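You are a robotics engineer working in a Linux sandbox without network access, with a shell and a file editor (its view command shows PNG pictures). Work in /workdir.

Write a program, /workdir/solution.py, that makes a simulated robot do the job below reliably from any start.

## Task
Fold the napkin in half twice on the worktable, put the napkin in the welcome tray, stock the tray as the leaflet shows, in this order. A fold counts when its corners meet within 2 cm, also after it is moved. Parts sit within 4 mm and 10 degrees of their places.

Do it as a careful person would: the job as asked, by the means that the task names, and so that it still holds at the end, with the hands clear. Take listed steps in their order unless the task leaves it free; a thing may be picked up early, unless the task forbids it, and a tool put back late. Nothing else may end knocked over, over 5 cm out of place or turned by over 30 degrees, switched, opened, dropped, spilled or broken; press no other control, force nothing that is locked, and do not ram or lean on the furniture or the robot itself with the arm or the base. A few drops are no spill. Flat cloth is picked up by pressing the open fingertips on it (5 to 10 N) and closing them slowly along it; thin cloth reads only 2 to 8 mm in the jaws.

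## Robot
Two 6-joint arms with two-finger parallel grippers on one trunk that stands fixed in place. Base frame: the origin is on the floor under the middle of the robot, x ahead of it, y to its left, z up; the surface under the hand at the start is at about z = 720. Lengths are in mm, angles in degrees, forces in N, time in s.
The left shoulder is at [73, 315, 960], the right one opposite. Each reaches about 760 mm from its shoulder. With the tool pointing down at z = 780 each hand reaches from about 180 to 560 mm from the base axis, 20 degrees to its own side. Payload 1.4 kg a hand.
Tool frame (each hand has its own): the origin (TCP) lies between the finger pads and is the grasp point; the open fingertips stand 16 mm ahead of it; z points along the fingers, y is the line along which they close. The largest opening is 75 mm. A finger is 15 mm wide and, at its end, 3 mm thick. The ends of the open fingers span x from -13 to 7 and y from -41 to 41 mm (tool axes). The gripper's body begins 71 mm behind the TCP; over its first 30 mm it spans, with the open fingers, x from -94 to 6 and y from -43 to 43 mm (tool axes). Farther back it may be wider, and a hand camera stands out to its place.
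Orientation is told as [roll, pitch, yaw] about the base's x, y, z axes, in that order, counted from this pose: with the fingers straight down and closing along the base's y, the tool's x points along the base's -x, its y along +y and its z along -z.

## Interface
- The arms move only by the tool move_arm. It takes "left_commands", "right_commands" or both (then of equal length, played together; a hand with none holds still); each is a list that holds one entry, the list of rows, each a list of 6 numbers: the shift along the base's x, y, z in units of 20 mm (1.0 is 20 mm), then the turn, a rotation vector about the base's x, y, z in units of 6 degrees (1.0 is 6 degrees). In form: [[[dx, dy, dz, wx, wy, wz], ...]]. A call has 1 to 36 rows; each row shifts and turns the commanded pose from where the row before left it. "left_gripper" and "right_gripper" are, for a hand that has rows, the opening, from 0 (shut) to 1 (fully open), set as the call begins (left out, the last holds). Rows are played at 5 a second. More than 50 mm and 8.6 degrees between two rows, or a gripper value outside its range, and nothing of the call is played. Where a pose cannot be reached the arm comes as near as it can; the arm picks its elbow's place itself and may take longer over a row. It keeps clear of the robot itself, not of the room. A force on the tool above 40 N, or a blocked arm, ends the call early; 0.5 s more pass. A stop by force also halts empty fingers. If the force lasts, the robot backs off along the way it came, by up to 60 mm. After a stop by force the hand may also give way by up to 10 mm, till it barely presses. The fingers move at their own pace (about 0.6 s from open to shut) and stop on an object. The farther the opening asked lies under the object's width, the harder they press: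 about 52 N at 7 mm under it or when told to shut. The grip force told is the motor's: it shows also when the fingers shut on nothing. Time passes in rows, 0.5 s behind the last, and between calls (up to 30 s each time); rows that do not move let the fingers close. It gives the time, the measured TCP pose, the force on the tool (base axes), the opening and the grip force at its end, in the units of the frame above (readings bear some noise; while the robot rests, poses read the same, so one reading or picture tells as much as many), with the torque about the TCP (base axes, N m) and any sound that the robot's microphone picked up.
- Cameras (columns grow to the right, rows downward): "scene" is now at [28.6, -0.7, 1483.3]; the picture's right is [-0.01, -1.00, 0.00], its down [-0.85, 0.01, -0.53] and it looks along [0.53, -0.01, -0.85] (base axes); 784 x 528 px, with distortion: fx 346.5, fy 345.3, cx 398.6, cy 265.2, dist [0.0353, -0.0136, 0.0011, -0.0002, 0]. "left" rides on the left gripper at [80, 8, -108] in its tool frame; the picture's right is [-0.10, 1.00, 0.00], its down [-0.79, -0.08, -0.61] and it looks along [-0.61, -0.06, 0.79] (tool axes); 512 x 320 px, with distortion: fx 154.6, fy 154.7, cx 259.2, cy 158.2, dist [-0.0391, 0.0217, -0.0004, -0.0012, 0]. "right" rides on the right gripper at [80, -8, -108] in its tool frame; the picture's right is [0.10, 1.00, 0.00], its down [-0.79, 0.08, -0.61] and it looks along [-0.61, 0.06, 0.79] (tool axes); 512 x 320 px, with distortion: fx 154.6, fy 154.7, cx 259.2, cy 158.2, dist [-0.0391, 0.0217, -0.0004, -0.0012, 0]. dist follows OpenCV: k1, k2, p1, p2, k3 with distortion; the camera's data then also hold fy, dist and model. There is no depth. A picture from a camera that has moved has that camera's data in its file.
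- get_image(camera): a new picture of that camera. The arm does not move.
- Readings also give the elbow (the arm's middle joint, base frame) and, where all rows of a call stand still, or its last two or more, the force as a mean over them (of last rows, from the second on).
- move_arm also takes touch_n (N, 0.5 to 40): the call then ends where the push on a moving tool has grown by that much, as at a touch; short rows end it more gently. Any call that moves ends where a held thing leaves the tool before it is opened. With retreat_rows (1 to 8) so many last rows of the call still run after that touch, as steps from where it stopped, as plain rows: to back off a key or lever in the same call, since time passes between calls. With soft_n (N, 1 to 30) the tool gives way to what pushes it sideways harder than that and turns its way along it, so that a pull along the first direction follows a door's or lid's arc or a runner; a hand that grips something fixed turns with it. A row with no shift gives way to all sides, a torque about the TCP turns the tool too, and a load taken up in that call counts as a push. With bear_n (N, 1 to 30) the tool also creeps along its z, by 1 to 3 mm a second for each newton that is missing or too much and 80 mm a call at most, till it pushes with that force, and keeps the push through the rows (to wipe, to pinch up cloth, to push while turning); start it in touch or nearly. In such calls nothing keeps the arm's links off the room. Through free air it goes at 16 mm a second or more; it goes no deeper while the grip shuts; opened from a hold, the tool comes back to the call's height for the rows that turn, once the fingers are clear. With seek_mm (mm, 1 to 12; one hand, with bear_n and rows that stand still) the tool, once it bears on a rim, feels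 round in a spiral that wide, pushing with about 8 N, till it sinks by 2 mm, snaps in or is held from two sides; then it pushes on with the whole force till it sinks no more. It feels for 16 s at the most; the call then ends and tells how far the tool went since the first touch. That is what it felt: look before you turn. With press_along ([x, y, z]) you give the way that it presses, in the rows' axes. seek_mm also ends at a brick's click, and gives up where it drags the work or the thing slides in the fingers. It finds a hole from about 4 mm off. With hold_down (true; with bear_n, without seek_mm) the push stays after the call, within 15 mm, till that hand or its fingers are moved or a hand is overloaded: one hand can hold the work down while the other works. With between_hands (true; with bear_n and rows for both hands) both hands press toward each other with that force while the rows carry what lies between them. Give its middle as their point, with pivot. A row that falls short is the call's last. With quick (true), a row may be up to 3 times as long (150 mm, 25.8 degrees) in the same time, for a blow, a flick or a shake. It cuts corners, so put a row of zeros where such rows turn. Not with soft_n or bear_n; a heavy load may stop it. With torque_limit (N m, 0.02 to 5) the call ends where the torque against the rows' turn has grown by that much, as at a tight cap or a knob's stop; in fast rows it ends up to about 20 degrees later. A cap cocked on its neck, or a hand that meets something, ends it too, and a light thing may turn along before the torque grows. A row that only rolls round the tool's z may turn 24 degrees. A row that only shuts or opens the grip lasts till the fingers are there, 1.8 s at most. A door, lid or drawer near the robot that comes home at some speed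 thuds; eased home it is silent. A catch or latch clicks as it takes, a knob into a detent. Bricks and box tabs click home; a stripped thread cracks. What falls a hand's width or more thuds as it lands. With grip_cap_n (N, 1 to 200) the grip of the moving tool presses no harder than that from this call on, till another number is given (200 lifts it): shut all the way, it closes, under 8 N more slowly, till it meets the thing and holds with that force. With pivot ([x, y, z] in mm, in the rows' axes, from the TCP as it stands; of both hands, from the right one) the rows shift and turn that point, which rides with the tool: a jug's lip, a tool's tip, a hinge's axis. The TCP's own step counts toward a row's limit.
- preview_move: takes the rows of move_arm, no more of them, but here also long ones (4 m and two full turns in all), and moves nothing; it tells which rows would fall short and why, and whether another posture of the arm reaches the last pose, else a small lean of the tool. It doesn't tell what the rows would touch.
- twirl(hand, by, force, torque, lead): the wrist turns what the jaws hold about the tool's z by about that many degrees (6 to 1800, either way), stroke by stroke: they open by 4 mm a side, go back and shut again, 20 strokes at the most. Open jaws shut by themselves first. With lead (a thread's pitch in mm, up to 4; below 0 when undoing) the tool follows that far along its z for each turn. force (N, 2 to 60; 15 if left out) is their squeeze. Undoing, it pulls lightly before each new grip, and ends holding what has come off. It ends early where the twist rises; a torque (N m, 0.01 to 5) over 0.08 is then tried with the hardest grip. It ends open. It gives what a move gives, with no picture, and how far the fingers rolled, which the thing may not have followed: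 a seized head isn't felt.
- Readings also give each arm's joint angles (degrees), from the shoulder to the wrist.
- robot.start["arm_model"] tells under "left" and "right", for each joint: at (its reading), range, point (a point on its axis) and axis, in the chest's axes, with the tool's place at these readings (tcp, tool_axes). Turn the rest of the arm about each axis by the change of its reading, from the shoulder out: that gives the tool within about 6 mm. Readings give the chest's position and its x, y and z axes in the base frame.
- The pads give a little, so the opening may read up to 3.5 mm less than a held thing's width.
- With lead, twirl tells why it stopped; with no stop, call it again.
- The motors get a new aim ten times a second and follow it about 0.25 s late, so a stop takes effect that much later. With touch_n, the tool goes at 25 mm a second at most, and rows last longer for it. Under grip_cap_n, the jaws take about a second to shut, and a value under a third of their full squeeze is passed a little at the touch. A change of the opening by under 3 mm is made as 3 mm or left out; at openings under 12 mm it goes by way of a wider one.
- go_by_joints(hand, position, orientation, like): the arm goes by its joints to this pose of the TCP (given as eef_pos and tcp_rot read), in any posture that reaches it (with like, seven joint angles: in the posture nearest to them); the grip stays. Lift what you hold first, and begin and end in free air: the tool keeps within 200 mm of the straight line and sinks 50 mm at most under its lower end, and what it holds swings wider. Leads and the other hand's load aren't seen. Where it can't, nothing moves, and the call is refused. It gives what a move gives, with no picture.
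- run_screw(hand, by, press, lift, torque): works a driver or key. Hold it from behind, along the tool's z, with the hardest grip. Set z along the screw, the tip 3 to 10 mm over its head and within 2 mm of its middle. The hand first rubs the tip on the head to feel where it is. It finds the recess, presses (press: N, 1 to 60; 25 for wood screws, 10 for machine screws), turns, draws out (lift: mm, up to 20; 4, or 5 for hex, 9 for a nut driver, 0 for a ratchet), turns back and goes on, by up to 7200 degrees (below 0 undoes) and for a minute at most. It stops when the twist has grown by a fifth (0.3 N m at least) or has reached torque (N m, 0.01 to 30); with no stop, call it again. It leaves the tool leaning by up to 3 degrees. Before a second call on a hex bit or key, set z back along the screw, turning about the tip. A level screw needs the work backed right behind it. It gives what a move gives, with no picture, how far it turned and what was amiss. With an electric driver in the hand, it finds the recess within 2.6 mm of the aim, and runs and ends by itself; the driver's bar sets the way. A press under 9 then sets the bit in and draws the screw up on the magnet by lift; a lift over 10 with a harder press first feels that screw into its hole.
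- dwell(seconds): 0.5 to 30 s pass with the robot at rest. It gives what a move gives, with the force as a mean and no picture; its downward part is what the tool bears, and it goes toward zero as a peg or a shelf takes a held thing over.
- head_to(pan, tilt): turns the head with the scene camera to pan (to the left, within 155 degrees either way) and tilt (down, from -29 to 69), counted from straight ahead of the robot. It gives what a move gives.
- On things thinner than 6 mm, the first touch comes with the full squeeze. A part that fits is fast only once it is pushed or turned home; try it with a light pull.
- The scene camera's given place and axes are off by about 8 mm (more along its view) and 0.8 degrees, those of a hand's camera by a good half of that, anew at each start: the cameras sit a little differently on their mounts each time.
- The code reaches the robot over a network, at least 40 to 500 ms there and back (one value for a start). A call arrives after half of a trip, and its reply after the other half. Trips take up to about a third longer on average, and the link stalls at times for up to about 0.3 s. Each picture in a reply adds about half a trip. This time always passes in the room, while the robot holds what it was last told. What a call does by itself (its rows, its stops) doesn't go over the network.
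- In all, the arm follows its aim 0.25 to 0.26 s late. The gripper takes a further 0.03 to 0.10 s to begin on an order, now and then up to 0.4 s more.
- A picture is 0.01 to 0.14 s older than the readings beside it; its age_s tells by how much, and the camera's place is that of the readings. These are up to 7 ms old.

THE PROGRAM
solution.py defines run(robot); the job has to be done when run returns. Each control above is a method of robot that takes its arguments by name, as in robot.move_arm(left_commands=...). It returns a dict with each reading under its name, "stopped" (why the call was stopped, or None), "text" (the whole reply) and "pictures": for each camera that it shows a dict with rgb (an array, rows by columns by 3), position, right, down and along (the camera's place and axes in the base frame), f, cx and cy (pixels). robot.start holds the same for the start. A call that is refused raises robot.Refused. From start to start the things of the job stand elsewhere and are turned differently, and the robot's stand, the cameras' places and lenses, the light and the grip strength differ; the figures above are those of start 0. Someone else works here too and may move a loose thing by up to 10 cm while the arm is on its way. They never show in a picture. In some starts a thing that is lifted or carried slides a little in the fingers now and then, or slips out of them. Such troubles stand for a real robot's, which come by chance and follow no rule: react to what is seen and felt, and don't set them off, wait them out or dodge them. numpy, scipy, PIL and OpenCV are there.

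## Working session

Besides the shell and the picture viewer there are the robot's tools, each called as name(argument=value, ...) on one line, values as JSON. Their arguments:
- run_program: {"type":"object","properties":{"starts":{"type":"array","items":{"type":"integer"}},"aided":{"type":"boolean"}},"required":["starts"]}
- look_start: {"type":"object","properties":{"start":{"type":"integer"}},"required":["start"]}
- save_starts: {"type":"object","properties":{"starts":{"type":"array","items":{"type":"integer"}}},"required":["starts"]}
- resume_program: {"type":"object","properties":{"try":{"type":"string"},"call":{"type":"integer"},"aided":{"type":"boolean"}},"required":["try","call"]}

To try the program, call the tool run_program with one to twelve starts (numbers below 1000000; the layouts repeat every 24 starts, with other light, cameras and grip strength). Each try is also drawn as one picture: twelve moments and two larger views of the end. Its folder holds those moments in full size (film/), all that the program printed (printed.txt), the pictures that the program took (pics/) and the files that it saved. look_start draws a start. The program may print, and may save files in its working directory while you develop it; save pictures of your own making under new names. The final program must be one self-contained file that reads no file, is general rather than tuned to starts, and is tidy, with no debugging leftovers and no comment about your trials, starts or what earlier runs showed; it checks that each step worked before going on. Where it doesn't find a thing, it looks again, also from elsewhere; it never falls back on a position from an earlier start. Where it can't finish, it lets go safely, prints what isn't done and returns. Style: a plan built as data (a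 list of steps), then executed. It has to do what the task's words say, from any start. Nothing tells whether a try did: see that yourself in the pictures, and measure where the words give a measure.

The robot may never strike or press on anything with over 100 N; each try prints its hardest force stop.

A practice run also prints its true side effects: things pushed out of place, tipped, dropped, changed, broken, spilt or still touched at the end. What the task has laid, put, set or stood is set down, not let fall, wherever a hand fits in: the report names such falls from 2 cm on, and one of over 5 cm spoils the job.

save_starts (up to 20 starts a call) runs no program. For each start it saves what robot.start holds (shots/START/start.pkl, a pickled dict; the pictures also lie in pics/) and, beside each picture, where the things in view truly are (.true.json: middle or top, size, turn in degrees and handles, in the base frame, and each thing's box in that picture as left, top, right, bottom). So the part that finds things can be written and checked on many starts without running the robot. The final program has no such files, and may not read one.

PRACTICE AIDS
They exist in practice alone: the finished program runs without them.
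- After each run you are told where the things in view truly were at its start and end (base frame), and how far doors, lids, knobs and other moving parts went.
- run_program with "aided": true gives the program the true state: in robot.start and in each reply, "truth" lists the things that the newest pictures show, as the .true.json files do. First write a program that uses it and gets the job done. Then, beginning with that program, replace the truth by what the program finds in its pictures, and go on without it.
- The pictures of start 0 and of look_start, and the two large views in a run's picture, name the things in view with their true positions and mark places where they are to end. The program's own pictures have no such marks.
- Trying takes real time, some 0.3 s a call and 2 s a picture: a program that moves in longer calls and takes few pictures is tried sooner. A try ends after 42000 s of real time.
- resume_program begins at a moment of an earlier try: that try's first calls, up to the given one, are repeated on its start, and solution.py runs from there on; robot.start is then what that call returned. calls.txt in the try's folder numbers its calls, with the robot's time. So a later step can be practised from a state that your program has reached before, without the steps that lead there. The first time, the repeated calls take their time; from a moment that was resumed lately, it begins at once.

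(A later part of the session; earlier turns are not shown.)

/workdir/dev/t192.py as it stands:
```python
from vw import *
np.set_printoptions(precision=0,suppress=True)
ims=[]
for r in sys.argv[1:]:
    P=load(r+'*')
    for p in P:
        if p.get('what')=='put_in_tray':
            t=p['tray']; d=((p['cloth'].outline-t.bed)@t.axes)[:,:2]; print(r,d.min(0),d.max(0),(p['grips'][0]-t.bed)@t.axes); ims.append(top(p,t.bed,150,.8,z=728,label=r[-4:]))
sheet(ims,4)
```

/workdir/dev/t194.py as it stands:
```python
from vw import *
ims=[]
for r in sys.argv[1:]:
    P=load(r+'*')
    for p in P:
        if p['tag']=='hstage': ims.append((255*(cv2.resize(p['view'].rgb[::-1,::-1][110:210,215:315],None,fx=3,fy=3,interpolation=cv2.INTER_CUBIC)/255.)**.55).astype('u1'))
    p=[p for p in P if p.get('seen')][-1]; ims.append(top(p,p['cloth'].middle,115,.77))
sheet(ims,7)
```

```bash
cd /workdir/dev; python t194.py 127_start{1104,1105,1109,1114,1117,1122}; cp a.png a194.png; python t192.py 127_start{1109,1114,1117,1122}; cp a.png a192.png
```

```text
127_start1109 [-72.6 -68.7] [84.5 94.9] [-46.8  55.6  10.9]
127_start1114 [-70.  -84.9] [92.3 85.8] [-50.3 -53.3  18.7]
127_start1117 [-80.2 -95.3] [91.4 72.7] [-46.   54.3   8. ]
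127_start1122 [-102.4  -92.2] [47.  65.8] [ 33.2 -55.4   6.9]
```

View /workdir/dev/a194.png

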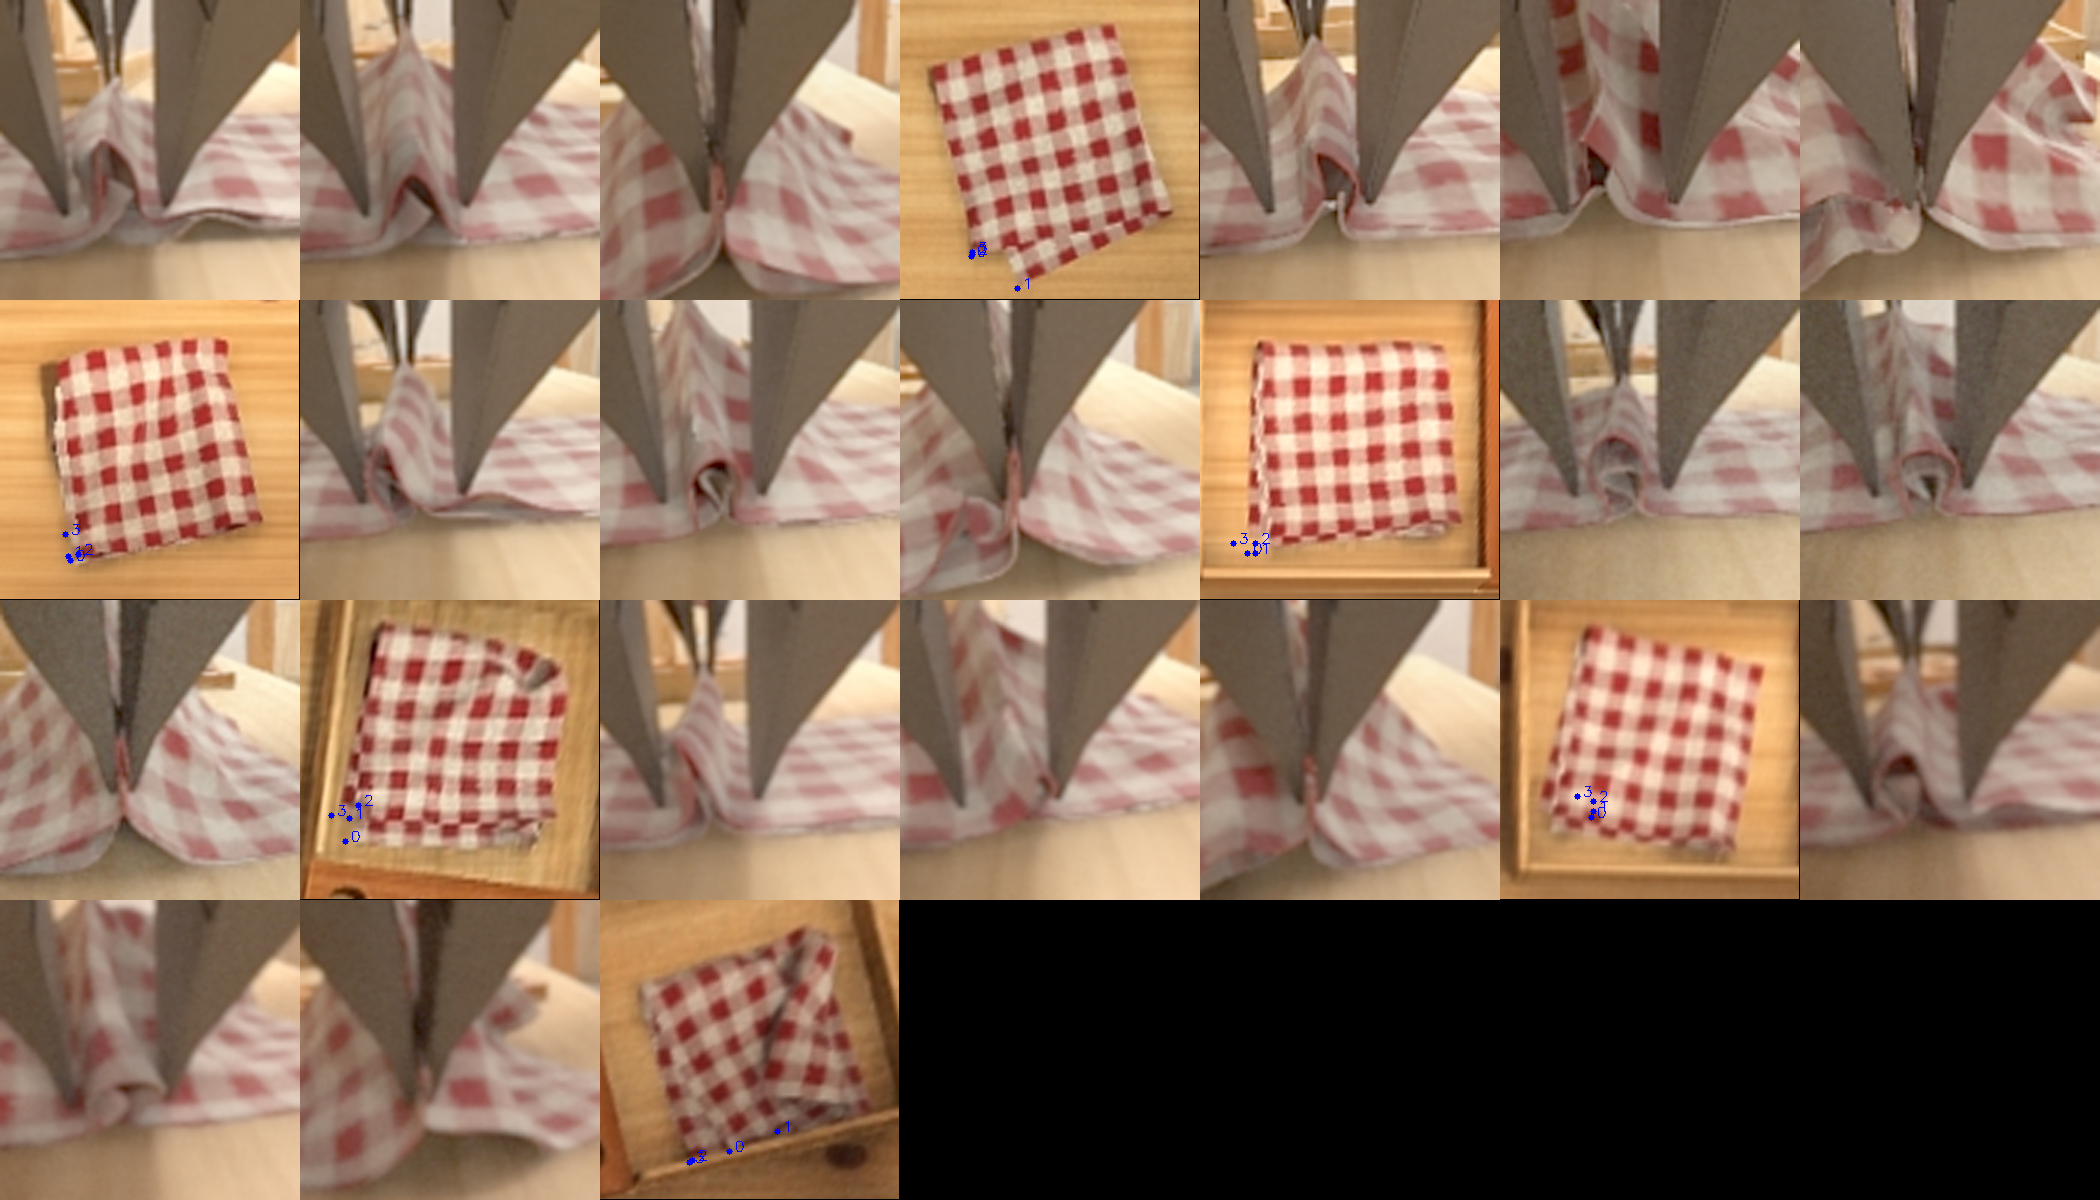

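View /workdir/dev/a192.png

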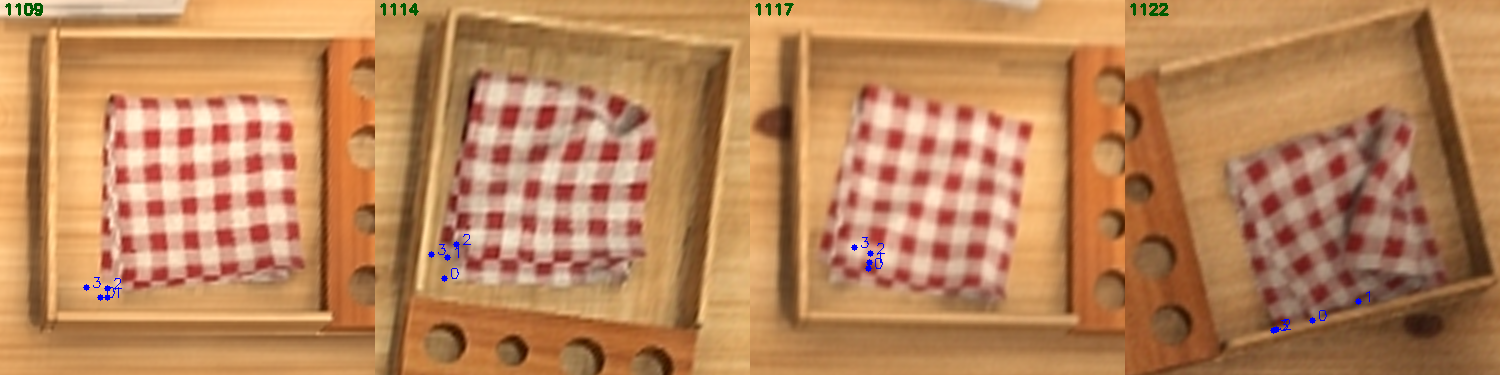

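```bash
cd /workdir/dev; sed -n '/^class Body/,$p' src/c_arms.py
```

```text
class Body:
    """The robot: moves in true poses, and pictures with their true cameras."""

    def __init__(self, robot):
        self.robot = robot
        self.left, self.right = Arm('left', robot.start), Arm('right', robot.start)
        self.arms = (self.left, self.right)

    def call(self, control, **arguments):
        try:
            reply = getattr(self.robot, control)(**arguments)
        except self.robot.Refused as refusal:
            raise Trouble(f'{control} was refused: {refusal}')
        if 'left_eef_pos' in reply:
            for arm in self.arms:
                arm.update(reply)
        return reply

    def picture(self, camera):
        return View(self.call('get_image', camera=camera)['pictures'][camera])

    def play(self, tracks, pace=35.0, rest=1, grips=None, push=None, bear=None, pressing=False, loaded=False, **options):
        """Plays joint tracks together, at about `pace` mm a row. Returns why they ended early, if they did.

        The forces in `push` are built up in the rows of `rest`. With `pressing` a push that the hands already exert is kept.
        `loaded` hands may be held back by what they touch.
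        """
        efforts = {arm: arm.effort(track, pace) for arm, track in tracks.items()}
        n = int(np.ceil(1.2 * max(e[-1] for e in efforts.values())))
        t = np.linspace(0, 1, n + 1)
        t = np.r_[t - 0.1 * np.sin(2 * np.pi * t) * min(1, 6 / n), np.ones(rest)]
        paths = {arm: resampled(track, efforts[arm], t * efforts[arm][-1]) for arm, track in tracks.items()}
        commands = {arm: arm.commands(path, pressing, bear) for arm, path in paths.items()}
        if push is not None:
            for arm, c in commands.items():
                c[-rest:] += np.linspace(0, 1, rest + 1)[1:, None] * arm.strain(tracks[arm][-1], push[arm])
        while True:
            rows = {arm: rows_between([arm.chain.pose(q) for q in c]) for arm, c in commands.items()}
            too_long = np.flatnonzero(np.any([(np.linalg.norm(r[:, :3], axis=1) > 2.4) | (np.linalg.norm(r[:, 3:], axis=1) > 1.4)
                                              for r in rows.values()], axis=0))
            if not len(too_long):
                break
            commands = {arm: np.insert(c, too_long + 1, (c[too_long] + c[too_long + 1]) / 2, axis=0) for arm, c in commands.items()}
        count = len(next(iter(rows.values())))
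        for part in np.array_split(np.arange(count), (count + 35) // 36):
            arguments = {arm.name + '_commands': [r[part].tolist()] for arm, r in rows.items()}
            arguments.update({arm.name + '_gripper': float(np.clip(g / FULL_OPENING, 0, 1)) for arm, g in (grips or {}).items() if arm in tracks})
            reply = self.call('move_arm', **arguments, **options)
            if reply['stopped'] or 'out of reach' in reply['text']:
                for arm in tracks:
                    arm.lag = np.zeros(6)
                return reply['stopped'] or SHORT
        for arm in tracks:
            arm.lag = commands[arm][-1] - arm.q
            if not pressing and not loaded and bear is None:
                steps = np.diff(paths[arm][max(n - 4, 0):n + 1], axis=0)
                last = steps.sum(0)
                sure = (np.abs(last) > np.radians(1.0)) & (np.abs(steps).sum(0) < 1.01 * np.abs(last))
                give = np.radians(0.3)
                middle, half = np.where(sure, np.sign(last) * SLACK, 0), np.where(sure, give, SLACK + give)
                arm.lag = np.clip(arm.lag, middle - half, middle + half)
        return None

    def follow(self, tracks, **options):
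        """Plays joint tracks that have to run to about their end."""
        for _ in range(3):
            why = self.play(tracks, **options)
            if why != SHORT:
                break
            if all(norm(arm.chain.pose(track[-1])[0] - arm.read[0]) < 25 for arm, track in tracks.items()):
                return
            passed = {arm: min(np.abs(track - arm.q).max(1).argmin() + 1, len(track) - 1) for arm, track in tracks.items()}
            tracks = {arm: arm.along_joints(*track[passed[arm]:]) for arm, track in tracks.items()}
        if why:
            raise Trouble(why)

    def move(self, ways, **options):
        """Straight moves through poses, for one arm or both."""
        self.follow({arm: arm.along_line(*poses) for arm, poses in ways.items()}, **options)

    def settle(self, goals, within=1.0, rounds=4, upright=0.5, degrees=1.5):
        """Small moves until the hands are at their goals. `upright` weighs errors in height."""
        stiffness = np.r_[1, 1, upright, [np.degrees(within / degrees)] * 3]
        for _ in range(rounds):
            errors = {arm: np.r_[goal[0] - arm.pose[0], turn_of(goal[1] @ arm.pose[1].T)] * stiffness
                      for arm, goal in goals.items()}
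            commands = {arm: arm.fine_command(goals[arm], stiffness) for arm, e in errors.items()
                        if max(norm(e[:3]), norm(e[3:])) > within}
            arguments = {}
            for arm, command in commands.items():
                path = np.linspace(arm.q + arm.lag, command, 3)
                if np.abs(path[-1] - path[0]).max() > 1e-4:
                    rows = rows_between([arm.chain.pose(q) for q in path[[0, 1, 2, 2]]])
                    arguments[arm.name + '_commands'] = [rows.tolist()]
            if not arguments:
                return
            stopped = self.call('move_arm', **arguments)['stopped']
            for arm, command in commands.items():
                arm.lag = np.zeros(6) if stopped else np.clip(command - arm.q, -2 * SLACK, 2 * SLACK)

    def grip(self, openings, rows=2, **options):
        arguments = {}
        for arm, opening in openings.items():
            arguments[arm.name + '_commands'] = [[[0.0] * 6] * rows]
            arguments[arm.name + '_gripper'] = float(np.clip(opening / FULL_OPENING, 0, 1))
        return self.call('move_arm', **arguments, **options)

    def bear_down(self, arm, force, rows, **options):
        """Lets a hand sink till it pushes with a force."""
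        reply = self.call('move_arm', **{arm.name + '_commands': [[[0.0] * 6] * rows]}, bear_n=force, press_along=[0, 0, -1], **options)
        arm.lag = np.zeros(6)
        return reply

    def look(self, arm, table, covered):
        """A hand's picture with its true camera. Its match with the map teaches the arm where it is."""
        given = self.picture(arm.name)
        R = given.R @ arm.camera.R.T
        read = given.p - R @ arm.camera.p, R
        if arm.opening > FULL_OPENING - 0.5 and len(arm.backdrops) < 16:
            arm.fit_mount(given.rgb)
        guess = arm.view_from(arm.to_true(read), given)
        settled = len(arm.fixes) > 2
        view, fit, spread = table.locate(guess, covered, not arm.fixes)
        if arm.fixes and fit < 0.6:
            view, fit, spread = max((view, fit, spread), table.locate(guess, covered, True), key=lambda match: match[1])
        close = norm(view.p - guess.p) < 25 and angle_between(view.R, guess.R) < 3
        self.last_fit = fit, view, guess, spread
        if fit > 0.62 and (close or not settled or fit > 0.8):
            arm.fixes.append((read, view, spread * (0.3 / (1.1 - fit)) ** -2))
            arm.weights = None
        return arm.view_from(arm.to_true(read), given)
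```

```bash
cd /workdir/dev; for s in 1108 1113; do echo == $s; grep -n -B8 -A2 "26.5 [45]" ../runs/127_start$s/log.txt | cut -c1-260; done; echo; grep -B12 -m1 Traceback ../runs/127_start1105/log.txt | cut -c1-220;  grep -B8 -m1 Traceback ../runs/127_start1106/log.txt | cut -c1-220; cat hs.py | head -c 5000; cat hl.py | head -c 6000
```

```text
== 1108
96-[211 487s 1149r]   MISS hover right op 44 2.7 amp 0.15 believed 2.5 along -0.1 z 9.6 roll 0.3
97-[216 492s 1166r]   MISS press left op 74 2.1 amp 0.14 believed 0.1 along 0.4 z -0.4 roll -0.1
98-[216 492s 1166r]   MISS press right op 44 -0.8 amp 0.14 believed -1.8 along -4.2 z 0.8 roll -0.2
99-[217 496s 1195r]   grip right 1.6 50.9N nib [ 505.7 -105.1  720.6] [106.9  36.3  -0. ] F [-6.   0.  11.4]
100-[219 502s 1230r]    ! stopped in row 1 (left hand): the held thing left the tool; the commanded pose is now the measured one
101-[219 502s 1230r]    stopped stopped in row 1 (left hand): the held thing left the tool; the commanded pose is now the measured one
102-[219 502s 1230r]   grip left 26.7 1.1N nib [471.8  -0.2 723.5] [-72.3  36.2  -0. ] F [-0.8  1.1  3.6]
103-[220 502s 1231r] STG [[3, -9], [1, 0]] 1.6 26.7 4
104:[223 506s 1250r] STG [[2, -9], [1, 0]] 1.6 26.5 50
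105-[224 509s 1260r]   grip left 0.0 34.6N nib [490.3 -23.1 771. ] [-76.9  41.8   4.7] F [-0.6  2.6 -0.1] right 1.6 50.4N nib [493.2 -95.2 769.6] [107.1  34.1   2.1] F [ 0.8 -1.9 -3.2]
106-[224 509s 1260r]    shut l open 0.0 r open 1.6
== 1113
84-[171 392s 881r]   MISS hover right op 44 2.3 amp 0.15 believed -0.9 along -0.8 z 10.7 roll -0.2
85-[177 397s 896r]   MISS press left op 74 0.9 amp 0.13 believed 2.7 along 0.9 z 0.2 roll -0.3
86-[177 397s 896r]   MISS press right op 44 -0.1 amp 0.13 believed -2.8 along -2.3 z 3.6 roll 0.1
87-[178 405s 925r]   grip right 5.3 5.3N nib [ 501.9 -128.6  722.8] [106.6  35.1   1. ] F [-0.3  1.2 13.4]
88-[180 411s 950r]    ! stopped in row 2 (left hand): the held thing left the tool; the commanded pose is now the measured one
89-[180 411s 950r]    stopped stopped in row 2 (left hand): the held thing left the tool; the commanded pose is now the measured one
90-[180 411s 950r]   grip left 26.9 1.4N nib [476.4 -25.2 723. ] [-73.1  37.    0.3] F [-1.1  1.4  4. ]
91-[181 411s 951r] STG [[-2, 4], [7, -3]] 2.0 26.9 3
92:[184 415s 964r] STG [[-2, 6], [7, -2]] 2.0 26.5 49
93-[185 418s 970r]   grip left 0.0 38.6N nib [494.8 -51.8 769. ] [-77.3  42.2   6. ] F [-1.7  1.9 -1.2] right 2.0 50.3N nib [ 490.6 -116.4  772.6] [106.2  35.1   2.5] F [ 0.1 -1.1 -3. ]
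94-[185 418s 970r]    shut l open 0.0 r open 2.0

[175 438s 1064r]   grip left 30.5 0.1N nib [447.8 -50.8 729.1] [-81.3  32.  -18.5] F [ 2.  -1.3 -0.2] right 29.8 0.0N nib [ 486.2 -160.4  730.8] [73.9 36.7 25.7] F [-3.4  0.9  1.6]
[179 450s 1084r] OBSERVE cpu 1.2 tray [ 1.3 -0.9] 0.2 [462.0, -378.0] -90.0
[179 450s 1084r] CLOTH area 0.25 sides [132. 161. 151. 147.] blunt [ 6. 11.  6.  4.] gaps [4, 23, 9, 20, 10, 18] xy 21 z [1, 4, 10, 1]
[179 450s 1084r] RES packet False 23 t [-7, -1, -4, 11] r [1, 4, 5, -10] dir -35
[179 450s 1084r] SAVED put_in_tray_179 after call 179
[179 450s 1085r] PLAN 5 [('r', array([ 491., -161.,  720.]), 58, 0)]
[181 459s 1095r]   look right fit 0.72 innov [1.6 0.8 0.2] [0.1 0.3 0.1] resid [0.1 0.  0. ] at [ 495.4 -158.4  809.6] [57.9  0.6  0. ] mount [-1.4 -0.8 -1. ] 0.98
[187 470s 1145r] NOTE ('anchor', 36.6, np.float64(-3.0))
[188 472s 1157r] NOTE ('anchor', 16.1, np.float64(-3.7))
[189 473s 1167r] NOTE ('anchor', 0.0, np.float64(-1.4))
[190 475s 1177r]   grip right 0.0 26.2N nib [ 474.6 -143.8  722.8] [58.   1.4 -0.5] F [5.5 0.6 1.5]
[192 478s 1186r]   grip right 26.0 0.0N nib [ 495.4 -161.3  736.4] [58.4  0.3 -0.1] F [-6.4 -1.6  1.4]
[193 480s 1187r] Traceback (most recent call last):
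[153 366s 876r] SAVED fold_again_153 after call 153
[153 366s 876r] NOTE ('snap', [0.1, 0.6])
[153 366s 876r] PLAN 5 [('l', array([482., 110., 720.]), -87, 35), ('r', array([487.,  -4., 720.]), 93, 35)]
[156 376s 884r]   look left fit 0.61 innov [-0.7  0.6 -0.1] [-0.5 -0.4  0.2] resid [-0.7  0.6 -0.1] at [477.  113.6 801.7] [-86.3  34.5  -1.4] mount [ 0.9 -2.3 -1.2] 0.98
[157 376s 886r]   look right fit 0.64 innov [  0.5 -17.6   0.4] [0.2 0.  0.5] resid [ 0.7 -8.9 -0.1] at [481.  -18.6 803.7] [91.6 34.   1.3] mount [-8.9  2.1 13. ] 0.97
[162 383s 895r]   MISS hover left op 74 0.3 amp 0.15 believed 0.1 along -0.2 z 10.8 roll 0.2
[163 383s 896r]   MISS hover right op 44 -0.7 amp 0.14 believed 0.2 along -0.2 z 11.6 roll 0.1
[167 387s 905r]   grip left 73.7 0.5N nib [482.4 111.8 721.2] [-86.9  35.1  -0. ] F [-3.7  0.9 14.6] right 43.5 0.1N nib [486.7  -8.2 719.6] [92.  36.3  0.8] F [-1.7 -0.6 15.2]
[168 390s 911r] Traceback (most recent call last):
"""dev harness: logging wrappers round the built module"""
import sys,pickle,time,os,traceback
sys.path.insert(0,'/workdir/dev')
import sol
from sol import *
np.set_printoptions(precision=1,suppress=True,linewidth=200)
_F=None; STATE=dict(n=0,t=0,truth=None,t0=time.time(),pics=[])
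def log(*a):
    global _F
    if _F is None: _F=open('log.txt','w')
    _F.write(f"[{STATE['n']} {STATE['t']:.0f}s {time.time()-STATE['t0']:.0f}r] "+' '.join(str(x) for x in a)+'\n');_F.flush()
_call=Body.call
def call(self,control,**k):
    r=_call(self,control,**k); STATE['n']+=1; self.last=r if 'left_eef_pos' in r else getattr(self,'last',None); STATE['t']=r.get('time_s',STATE['t'])
    if r.get('truth') is not None: STATE['truth']=r['truth']
    if control!='preview_move':
      for l in r['text'].split('\n'):
        if any(w in l for w in('reach','sound','touch','left the','slip','heard')): log('   !',l[:160])
    if r['stopped']: log('   stopped',r['stopped'])
    return r
Body.call=call
def truth(name):
    T=[t for t in STATE['truth'] or [] if t['name']==name and 'centre' in t]
    return T[0] if T else None
def ypl(R):
    a=Rotation.from_matrix(R@DOWN.T).as_euler('xyz',degrees=True); return np.array([a[2],-a[1],a[0]])
def keep(view,tag,**k):
    P=STATE['pics']; P.append(dict(n=STATE['n'],view=view,tag=tag,truth=STATE['truth'],**k))
    if len(P)>6:
        p=P[-6]; p['view']=v=copy.copy(p['view']); v.rgb=None
        if 'raw' in p: p['raw']=v=copy.copy(p['raw']); v.rgb=None
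        if p.get('cloth') is not None: p['cloth']=replace(p['cloth'],points=p['cloth'].points.astype('f4'),redness=p['cloth'].redness.astype('f2'))
        if p.get('hand') is not None: p['hand']=np.packbits(p['hand'])
        if 'patch' in p: p['patch']=p['patch'].astype('u1')
_pic=Body.picture
def picture(s,c):
    v=_pic(s,c); v.file=f"{STATE['n']:03d}_{c}.png"; return v
Body.picture=picture
_look=Body.look
def look(self,arm,*a,**k):
    v=_look(self,arm,*a,**k); fit,w,g,sp=self.last_fit
    log(f'  look {arm.name} fit {fit:.2f} innov',w.p-g.p,np.degrees(turn_of(w.R@g.R.T)),'resid',w.p-v.p,'at',arm.pose[0],ypl(arm.pose[1]),'mount',arm.mount,f'{arm.tip_match:.2f}')
    keep(v,arm.name,pose=arm.pose,read=arm.read,opening=arm.opening,fit=fit,raw=w)
    return v
Body.look=look
def dump(): pickle.dump(STATE['pics'],open('pics.pkl','wb'))
def guarded(f):
    def run(robot):
        if 'arm_model' not in robot.start:
            pass
        try: f(robot)
        except Exception: log(traceback.format_exc()); print('EXC',traceback.format_exc()[-300:])
        finally: dump()
    return run

def setup(robot):
    """aided dev start: park, level, map in the true frame"""
    b=Body(robot)
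    b.play({a:a.along_joints(a.joints(park(a))) for a in b.arms}); b.call('head_to',pan=0,tilt=58)
    head,mid=level_on_table(b.picture('scene'))
    off=flat(mid-[t for t in STATE['truth'] if t['name']=='worktable'][0]['top'][:2]); log('map off',off)
    head=head.moved(-off); M=TableMap(mid-off[:2])
    t=truth('welcome tray'); d=(M.points-t['centre'])@turn(np.radians(t['yaw'])*Z)
    cov=(abs(d[...,0])<140)&(abs(d[...,1])<200); M.add(head,cov)
    return b,head,M,cov
def park(a): return np.array([150,a.side*555,1000.]),tool(a.side*70,10)
def startno(): return int(os.getcwd().split('start')[-1])

def tsolids():
    if STATE.get('sid') is not STATE['all']: STATE['sid']=STATE['all']; STATE['sol']=_tsolids()
    return STATE['sol']
def _tsolids():
    out=[]
    for t in STATE['all']:
        if 'centre' in t and 'size' in t and t['name']!='napkin':
            R=turn(np.radians(t['yaw'])*Z); h=np.array(t['size'])/2; c=np.array(t['centre'])
            if t.get('tilt',0)>45: h=np.array([h[2],h[2],h[0]]) if 'flask' not in t['name'] else np.array([45,45,20])
            if t['name']=='welcome tray': out+=Tray(c,t['yaw']).solids(); continue
            if 'leaflet' in t['name']: out.append(Solid(c+[50,0,0],R,h-[0,50,0])); continue
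            out.append(Solid(c,R,h))
    return out
def aided(cls,robot):
    class W(cls):
        def things(s): return tsolids()
    globals()['W']=W; W.__qualname__='W'; W.__module__='hs'
    w=W(robot); w.park(); w.body.call('head_to',pan=0,tilt=58)
    head,mid=level_on_table(w.body.picture('scene')); STATE['all']=STATE['truth']
    off=flat(mid-[t for t in STATE['truth'] if t['name']=='worktable'][0]['top'][:2]); log('map off',off)
    w.head=head.moved(-off); w.table=M=TableMap(mid-off[:2])
    t=truth('welcome tray'); d=(M.points-t['centre'])@turn(np.radians(t['yaw'])*Z)
    w.covered=(abs(d[...,0])<122)&(abs(d[...,1])<186); M.add(w.head,w.covered)
    w.N=N=np.array(truth('napkin')['centre'])
    for d,z,yaw in [((-90,135),900,25),((-40,135),890,-10),((-100,125),800,-20)]:
        w.travel({a:w.leaned(a,at_height(N+[d[0],a.side*d[1],0],z),tool(-a.side*yaw)) for a in w.arms})
        for a in w.arms: w.look(a)
    return w
def save(w,name):
    r=w.body.robot; w.body.robot=w.body.last=None; pickle.dump((w.__dict__,STATE['all']),open(name"""logging for the real flow: truth is used for the logs alone"""
from hs import *
import hs
KN={'schnapps flask':FLASK,'cranberry jam jar':CRANBERRY,'apricot jam jar':APRICOT,'little honey jar':HONEY,'pewter cup':CUP,'souvenir cow bell':BELL,'wooden heart':HEART}
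OFF=np.zeros(3)
def tpart(kind,near):
    T=[t for t in STATE['truth'] or [] if KN.get(t['name']) is kind and 'centre' in t]
    return min(T,key=lambda t:norm(t['centre']+OFF-near)) if T else None
def perr(p):
    t=tpart(p.kind,p.middle)
    if not t: return '?'
    return f"{p.middle-t['centre']-OFF} tilt {np.degrees(np.arccos(clamp(p.pose[1][2,2]))):.0f}/{t['tilt']}"
def toff(kind,pocket,near):
    t=tpart(kind,near); y=truth('welcome tray')
    if not(t and y): return '?'
    T=Tray(np.array(y['centre'],float),y['yaw']); s=Tray.seat(T.rack,pocket)[0]
    return f"{np.array(t['centre'])-s-kind.height/2*Z} tilt {t['tilt']}"+(f" yaw {wrap(t['yaw']-y['yaw'],180):.0f}" if kind.slab else '')
def part_hooks(w,other=None):
    def hook(tag,*a):
        if tag=='sight':
            p,s,v=a; log('SIGHT',p.kind.name,'err',perr(s),'moved',s.middle-p.middle,f'score {s.score:.0f} fit {s.fit:.2f}'); STATE['pics'][-1].update(parts=[s],what='sight')
        elif tag=='atpick':
            arm,pick,mv=a; STATE['mv']=mv; log('PICK',arm.name,mv.hold.kind.name,'ypl',ypl(pick.pose[1]),'w',mv.hold.width,'pad',mv.hold.pad[2],'open',pick.opening,f'cost {mv.cost:.1f}','err',arm.pose[0]-pick.pose[0],'goal',mv.goal.pocket,mv.goal.pose[0])
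        elif tag=='inhand':
            h,foot,fit,v,pose,hand=a; p=replace(h,foot=foot).part_at(pose)
            log('  inhand',f'fit {fit:.2f}','shift',foot[0]-h.foot[0],'turn',np.degrees(turn_of(foot[1]@h.foot[1].T)),'err',perr(p))
            if STATE['pics'][-1]['view'] is not v: keep(v,'glance',pose=pose)
            STATE['pics'][-1].update(parts=[p],what='inhand',hold=h,hand=hand,tool=pose)
        elif tag=='level': log('  level',a[0])
        elif tag=='rack':
            r,fit,v,b=a; log('  rack',f'fit {fit:.2f}',r[0]-w.tray.rack[0],np.degrees(turn_of(r[1]@w.tray.axes.T))); STATE['pics'][-1]['view'] is v and STATE['pics'][-1].update(rack=r,seated=dict(w.seated))
        elif tag=='off': mv=STATE['mv']; log('  OFF',a[0],'true',toff(mv.hold.kind,mv.goal.pocket,a[1].pose[0]))
        elif tag in('down','over','rim') and len(a)>1:
            f=unit(flat(-a[1][1]@a[0].camera.p)); d=a[0].pose[0]-a[1][0]; log('  '+tag.upper(),np.array([d@f,d@np.cross(Z,f),d[2]]),'F',a[0].force)
        elif tag=='set': log('  SET',a[0].hold.part_at(a[0].pose).pose[0]-a[1][0],'F',a[0].force)
        elif tag=='kept': log('  KEPT',round(angle_between(a[0].foot[1],a[1].foot[1])),a[1].foot[0]-a[0].foot[0])
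        elif tag=='inpocket':
            s,seat,v,pocket=a; keep(v,'glance',what='seated',parts=[s],seat=seat,pocket=pocket,hand=w.right.own_pixels(),seated=dict(w.seated)); R=seat[1].T@s.pose[1]
            log('INPOCKET',s.kind.name,sits_in(s,seat),s.pose[0]-seat[0],f'tilt {np.degrees(np.arccos(clamp(R[2,2]))):.0f} yaw {wrap(bearing(R[:,0]),180):.0f} fit {s.fit:.2f} score {s.score:.0f} true',toff(s.kind,pocket,s.middle))
        elif tag=='seated': log('SEATED',a[0].name); dump()
        elif tag=='final': p,k=a; log('FINAL',p.kind.name,f'{p.fit:.2f} {p.score:.0f}',toff(p.kind,k,p.middle))
        elif tag=='trouble': log('TROUBLE',a[0],[l.split('in ')[-1] for l in traceback.format_exc().split('\n') if 'File' in l][-4:]); dump()
        elif other: other(tag,*a)
    sol.HOOK=hook
_obs=Worker.observe
def obs(s):
    t0=time.process_time(); _obs(s); T=[t for t in STATE['truth'] or [] if t['name']=='worktable']
    if T: OFF[:2]=(s.table.low+s.table.high)/2-T[0]['top'][:2]
    y=truth('welcome tray'); STATE['pics'][-1].update(parts=list(map(replace,s.loose)),cloth=s.cloth,tray=s.tray)
    bad=[f'{p.kind.name[:5]} {p.score:.0f} {perr(p)}' for p in s.loose if p.score<SURE or not tpart(p.kind,p.middle) or norm(p.middle-tpart(p.kind,p.middle)['centre']-OFF)>8] if y else [f'{p.kind.name[:5]} {p.score:.0f} {p.middle}' for p in s.loose if p.score<SURE]
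    log(f'OBSERVE cpu {time.process_time()-t0:.1f}',*([ 'tray',(s.tray.centre-y['centre']-OFF)[:2],round(wrap(s.tray.yaw-y['yaw']),1),y['centre'][:2],y['yaw']] if y else []),*bad)
Worker.observe=obs
hs.nap=lambda *a:None
def store(w,name):
    r=w.body.robot; w.body.robot=w.body.last=None; pickle.dump((w.__dict__,OFF),open(name+'.pkl','wb')); w.body.robot=r; log('SAVED',name,'after call',STATE['n'])
def restored(cls,robot,path):
    w=cls.__new__(cls); w.__dict__,OFF[:]=pickle.load(open(path,'rb')); w.body.robot=robot; return w
Kind.__reduce__=lambda k:(kind_named,(k.name,))
def kind_named(n): return [k for k in KN.values() if k.name==n][0]

def nap_state():
    t=truth('napkin')
    if not t or 'own_corners' not in t: return '?'
    oc=OC(); xy=max(norm((a-b)[:2]) for a in oc for b in oc)
    return f"gaps {gaps()} xy {xy:.0f} z {(oc[:,2]-720).round().astype(int).tolist()}"
def nap_hooks(w):
    def hook(tag,*a):
        if tag=='plan':
            STATE['P']=a[0]; [p for p in STATE['pics'] if p['tag']=='scene'][-1].update(pinches=list(a[0].values())); log('PLAN',w.handlings,[(x.name[0],p.point.round(),round(p.yaw),p.lean) for x,p in a[0].items()])
        elif tag=='note': log('NOTE',a[0])
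        elif tag=='stripes': STATE['stripes']=a
        elif tag=='miss':
            when,arm,pinch,miss=a; amp,patch,v=STATE['stripes']; keep(v,'stripes',what=when,patch=patch,miss=miss,pose=arm.pose,pinch=pinch,opening=arm.opening); d=nib_of(arm.pose)-pinch.point
            log(f'  MISS {when} {arm.name} op {pinch.opening} {miss:.1f} amp {amp:.2f} believed {d@heading(pinch.yaw+90):.1f} along {d@heading(pinch.yaw):.1f} z {d[2]:.1f} roll {np.degrees(arm.pose[1][2,1]):.1f}')
        elif tag in('shut','lifted') and any(p.exact for p in STATE.get('P',{}).values()): log('  ',tag,*[f'{x.name[0]} open {x.opening}' for x in STATE['P']])
        elif tag=='did':
            STATE['pics'][-1].update(what=a
```

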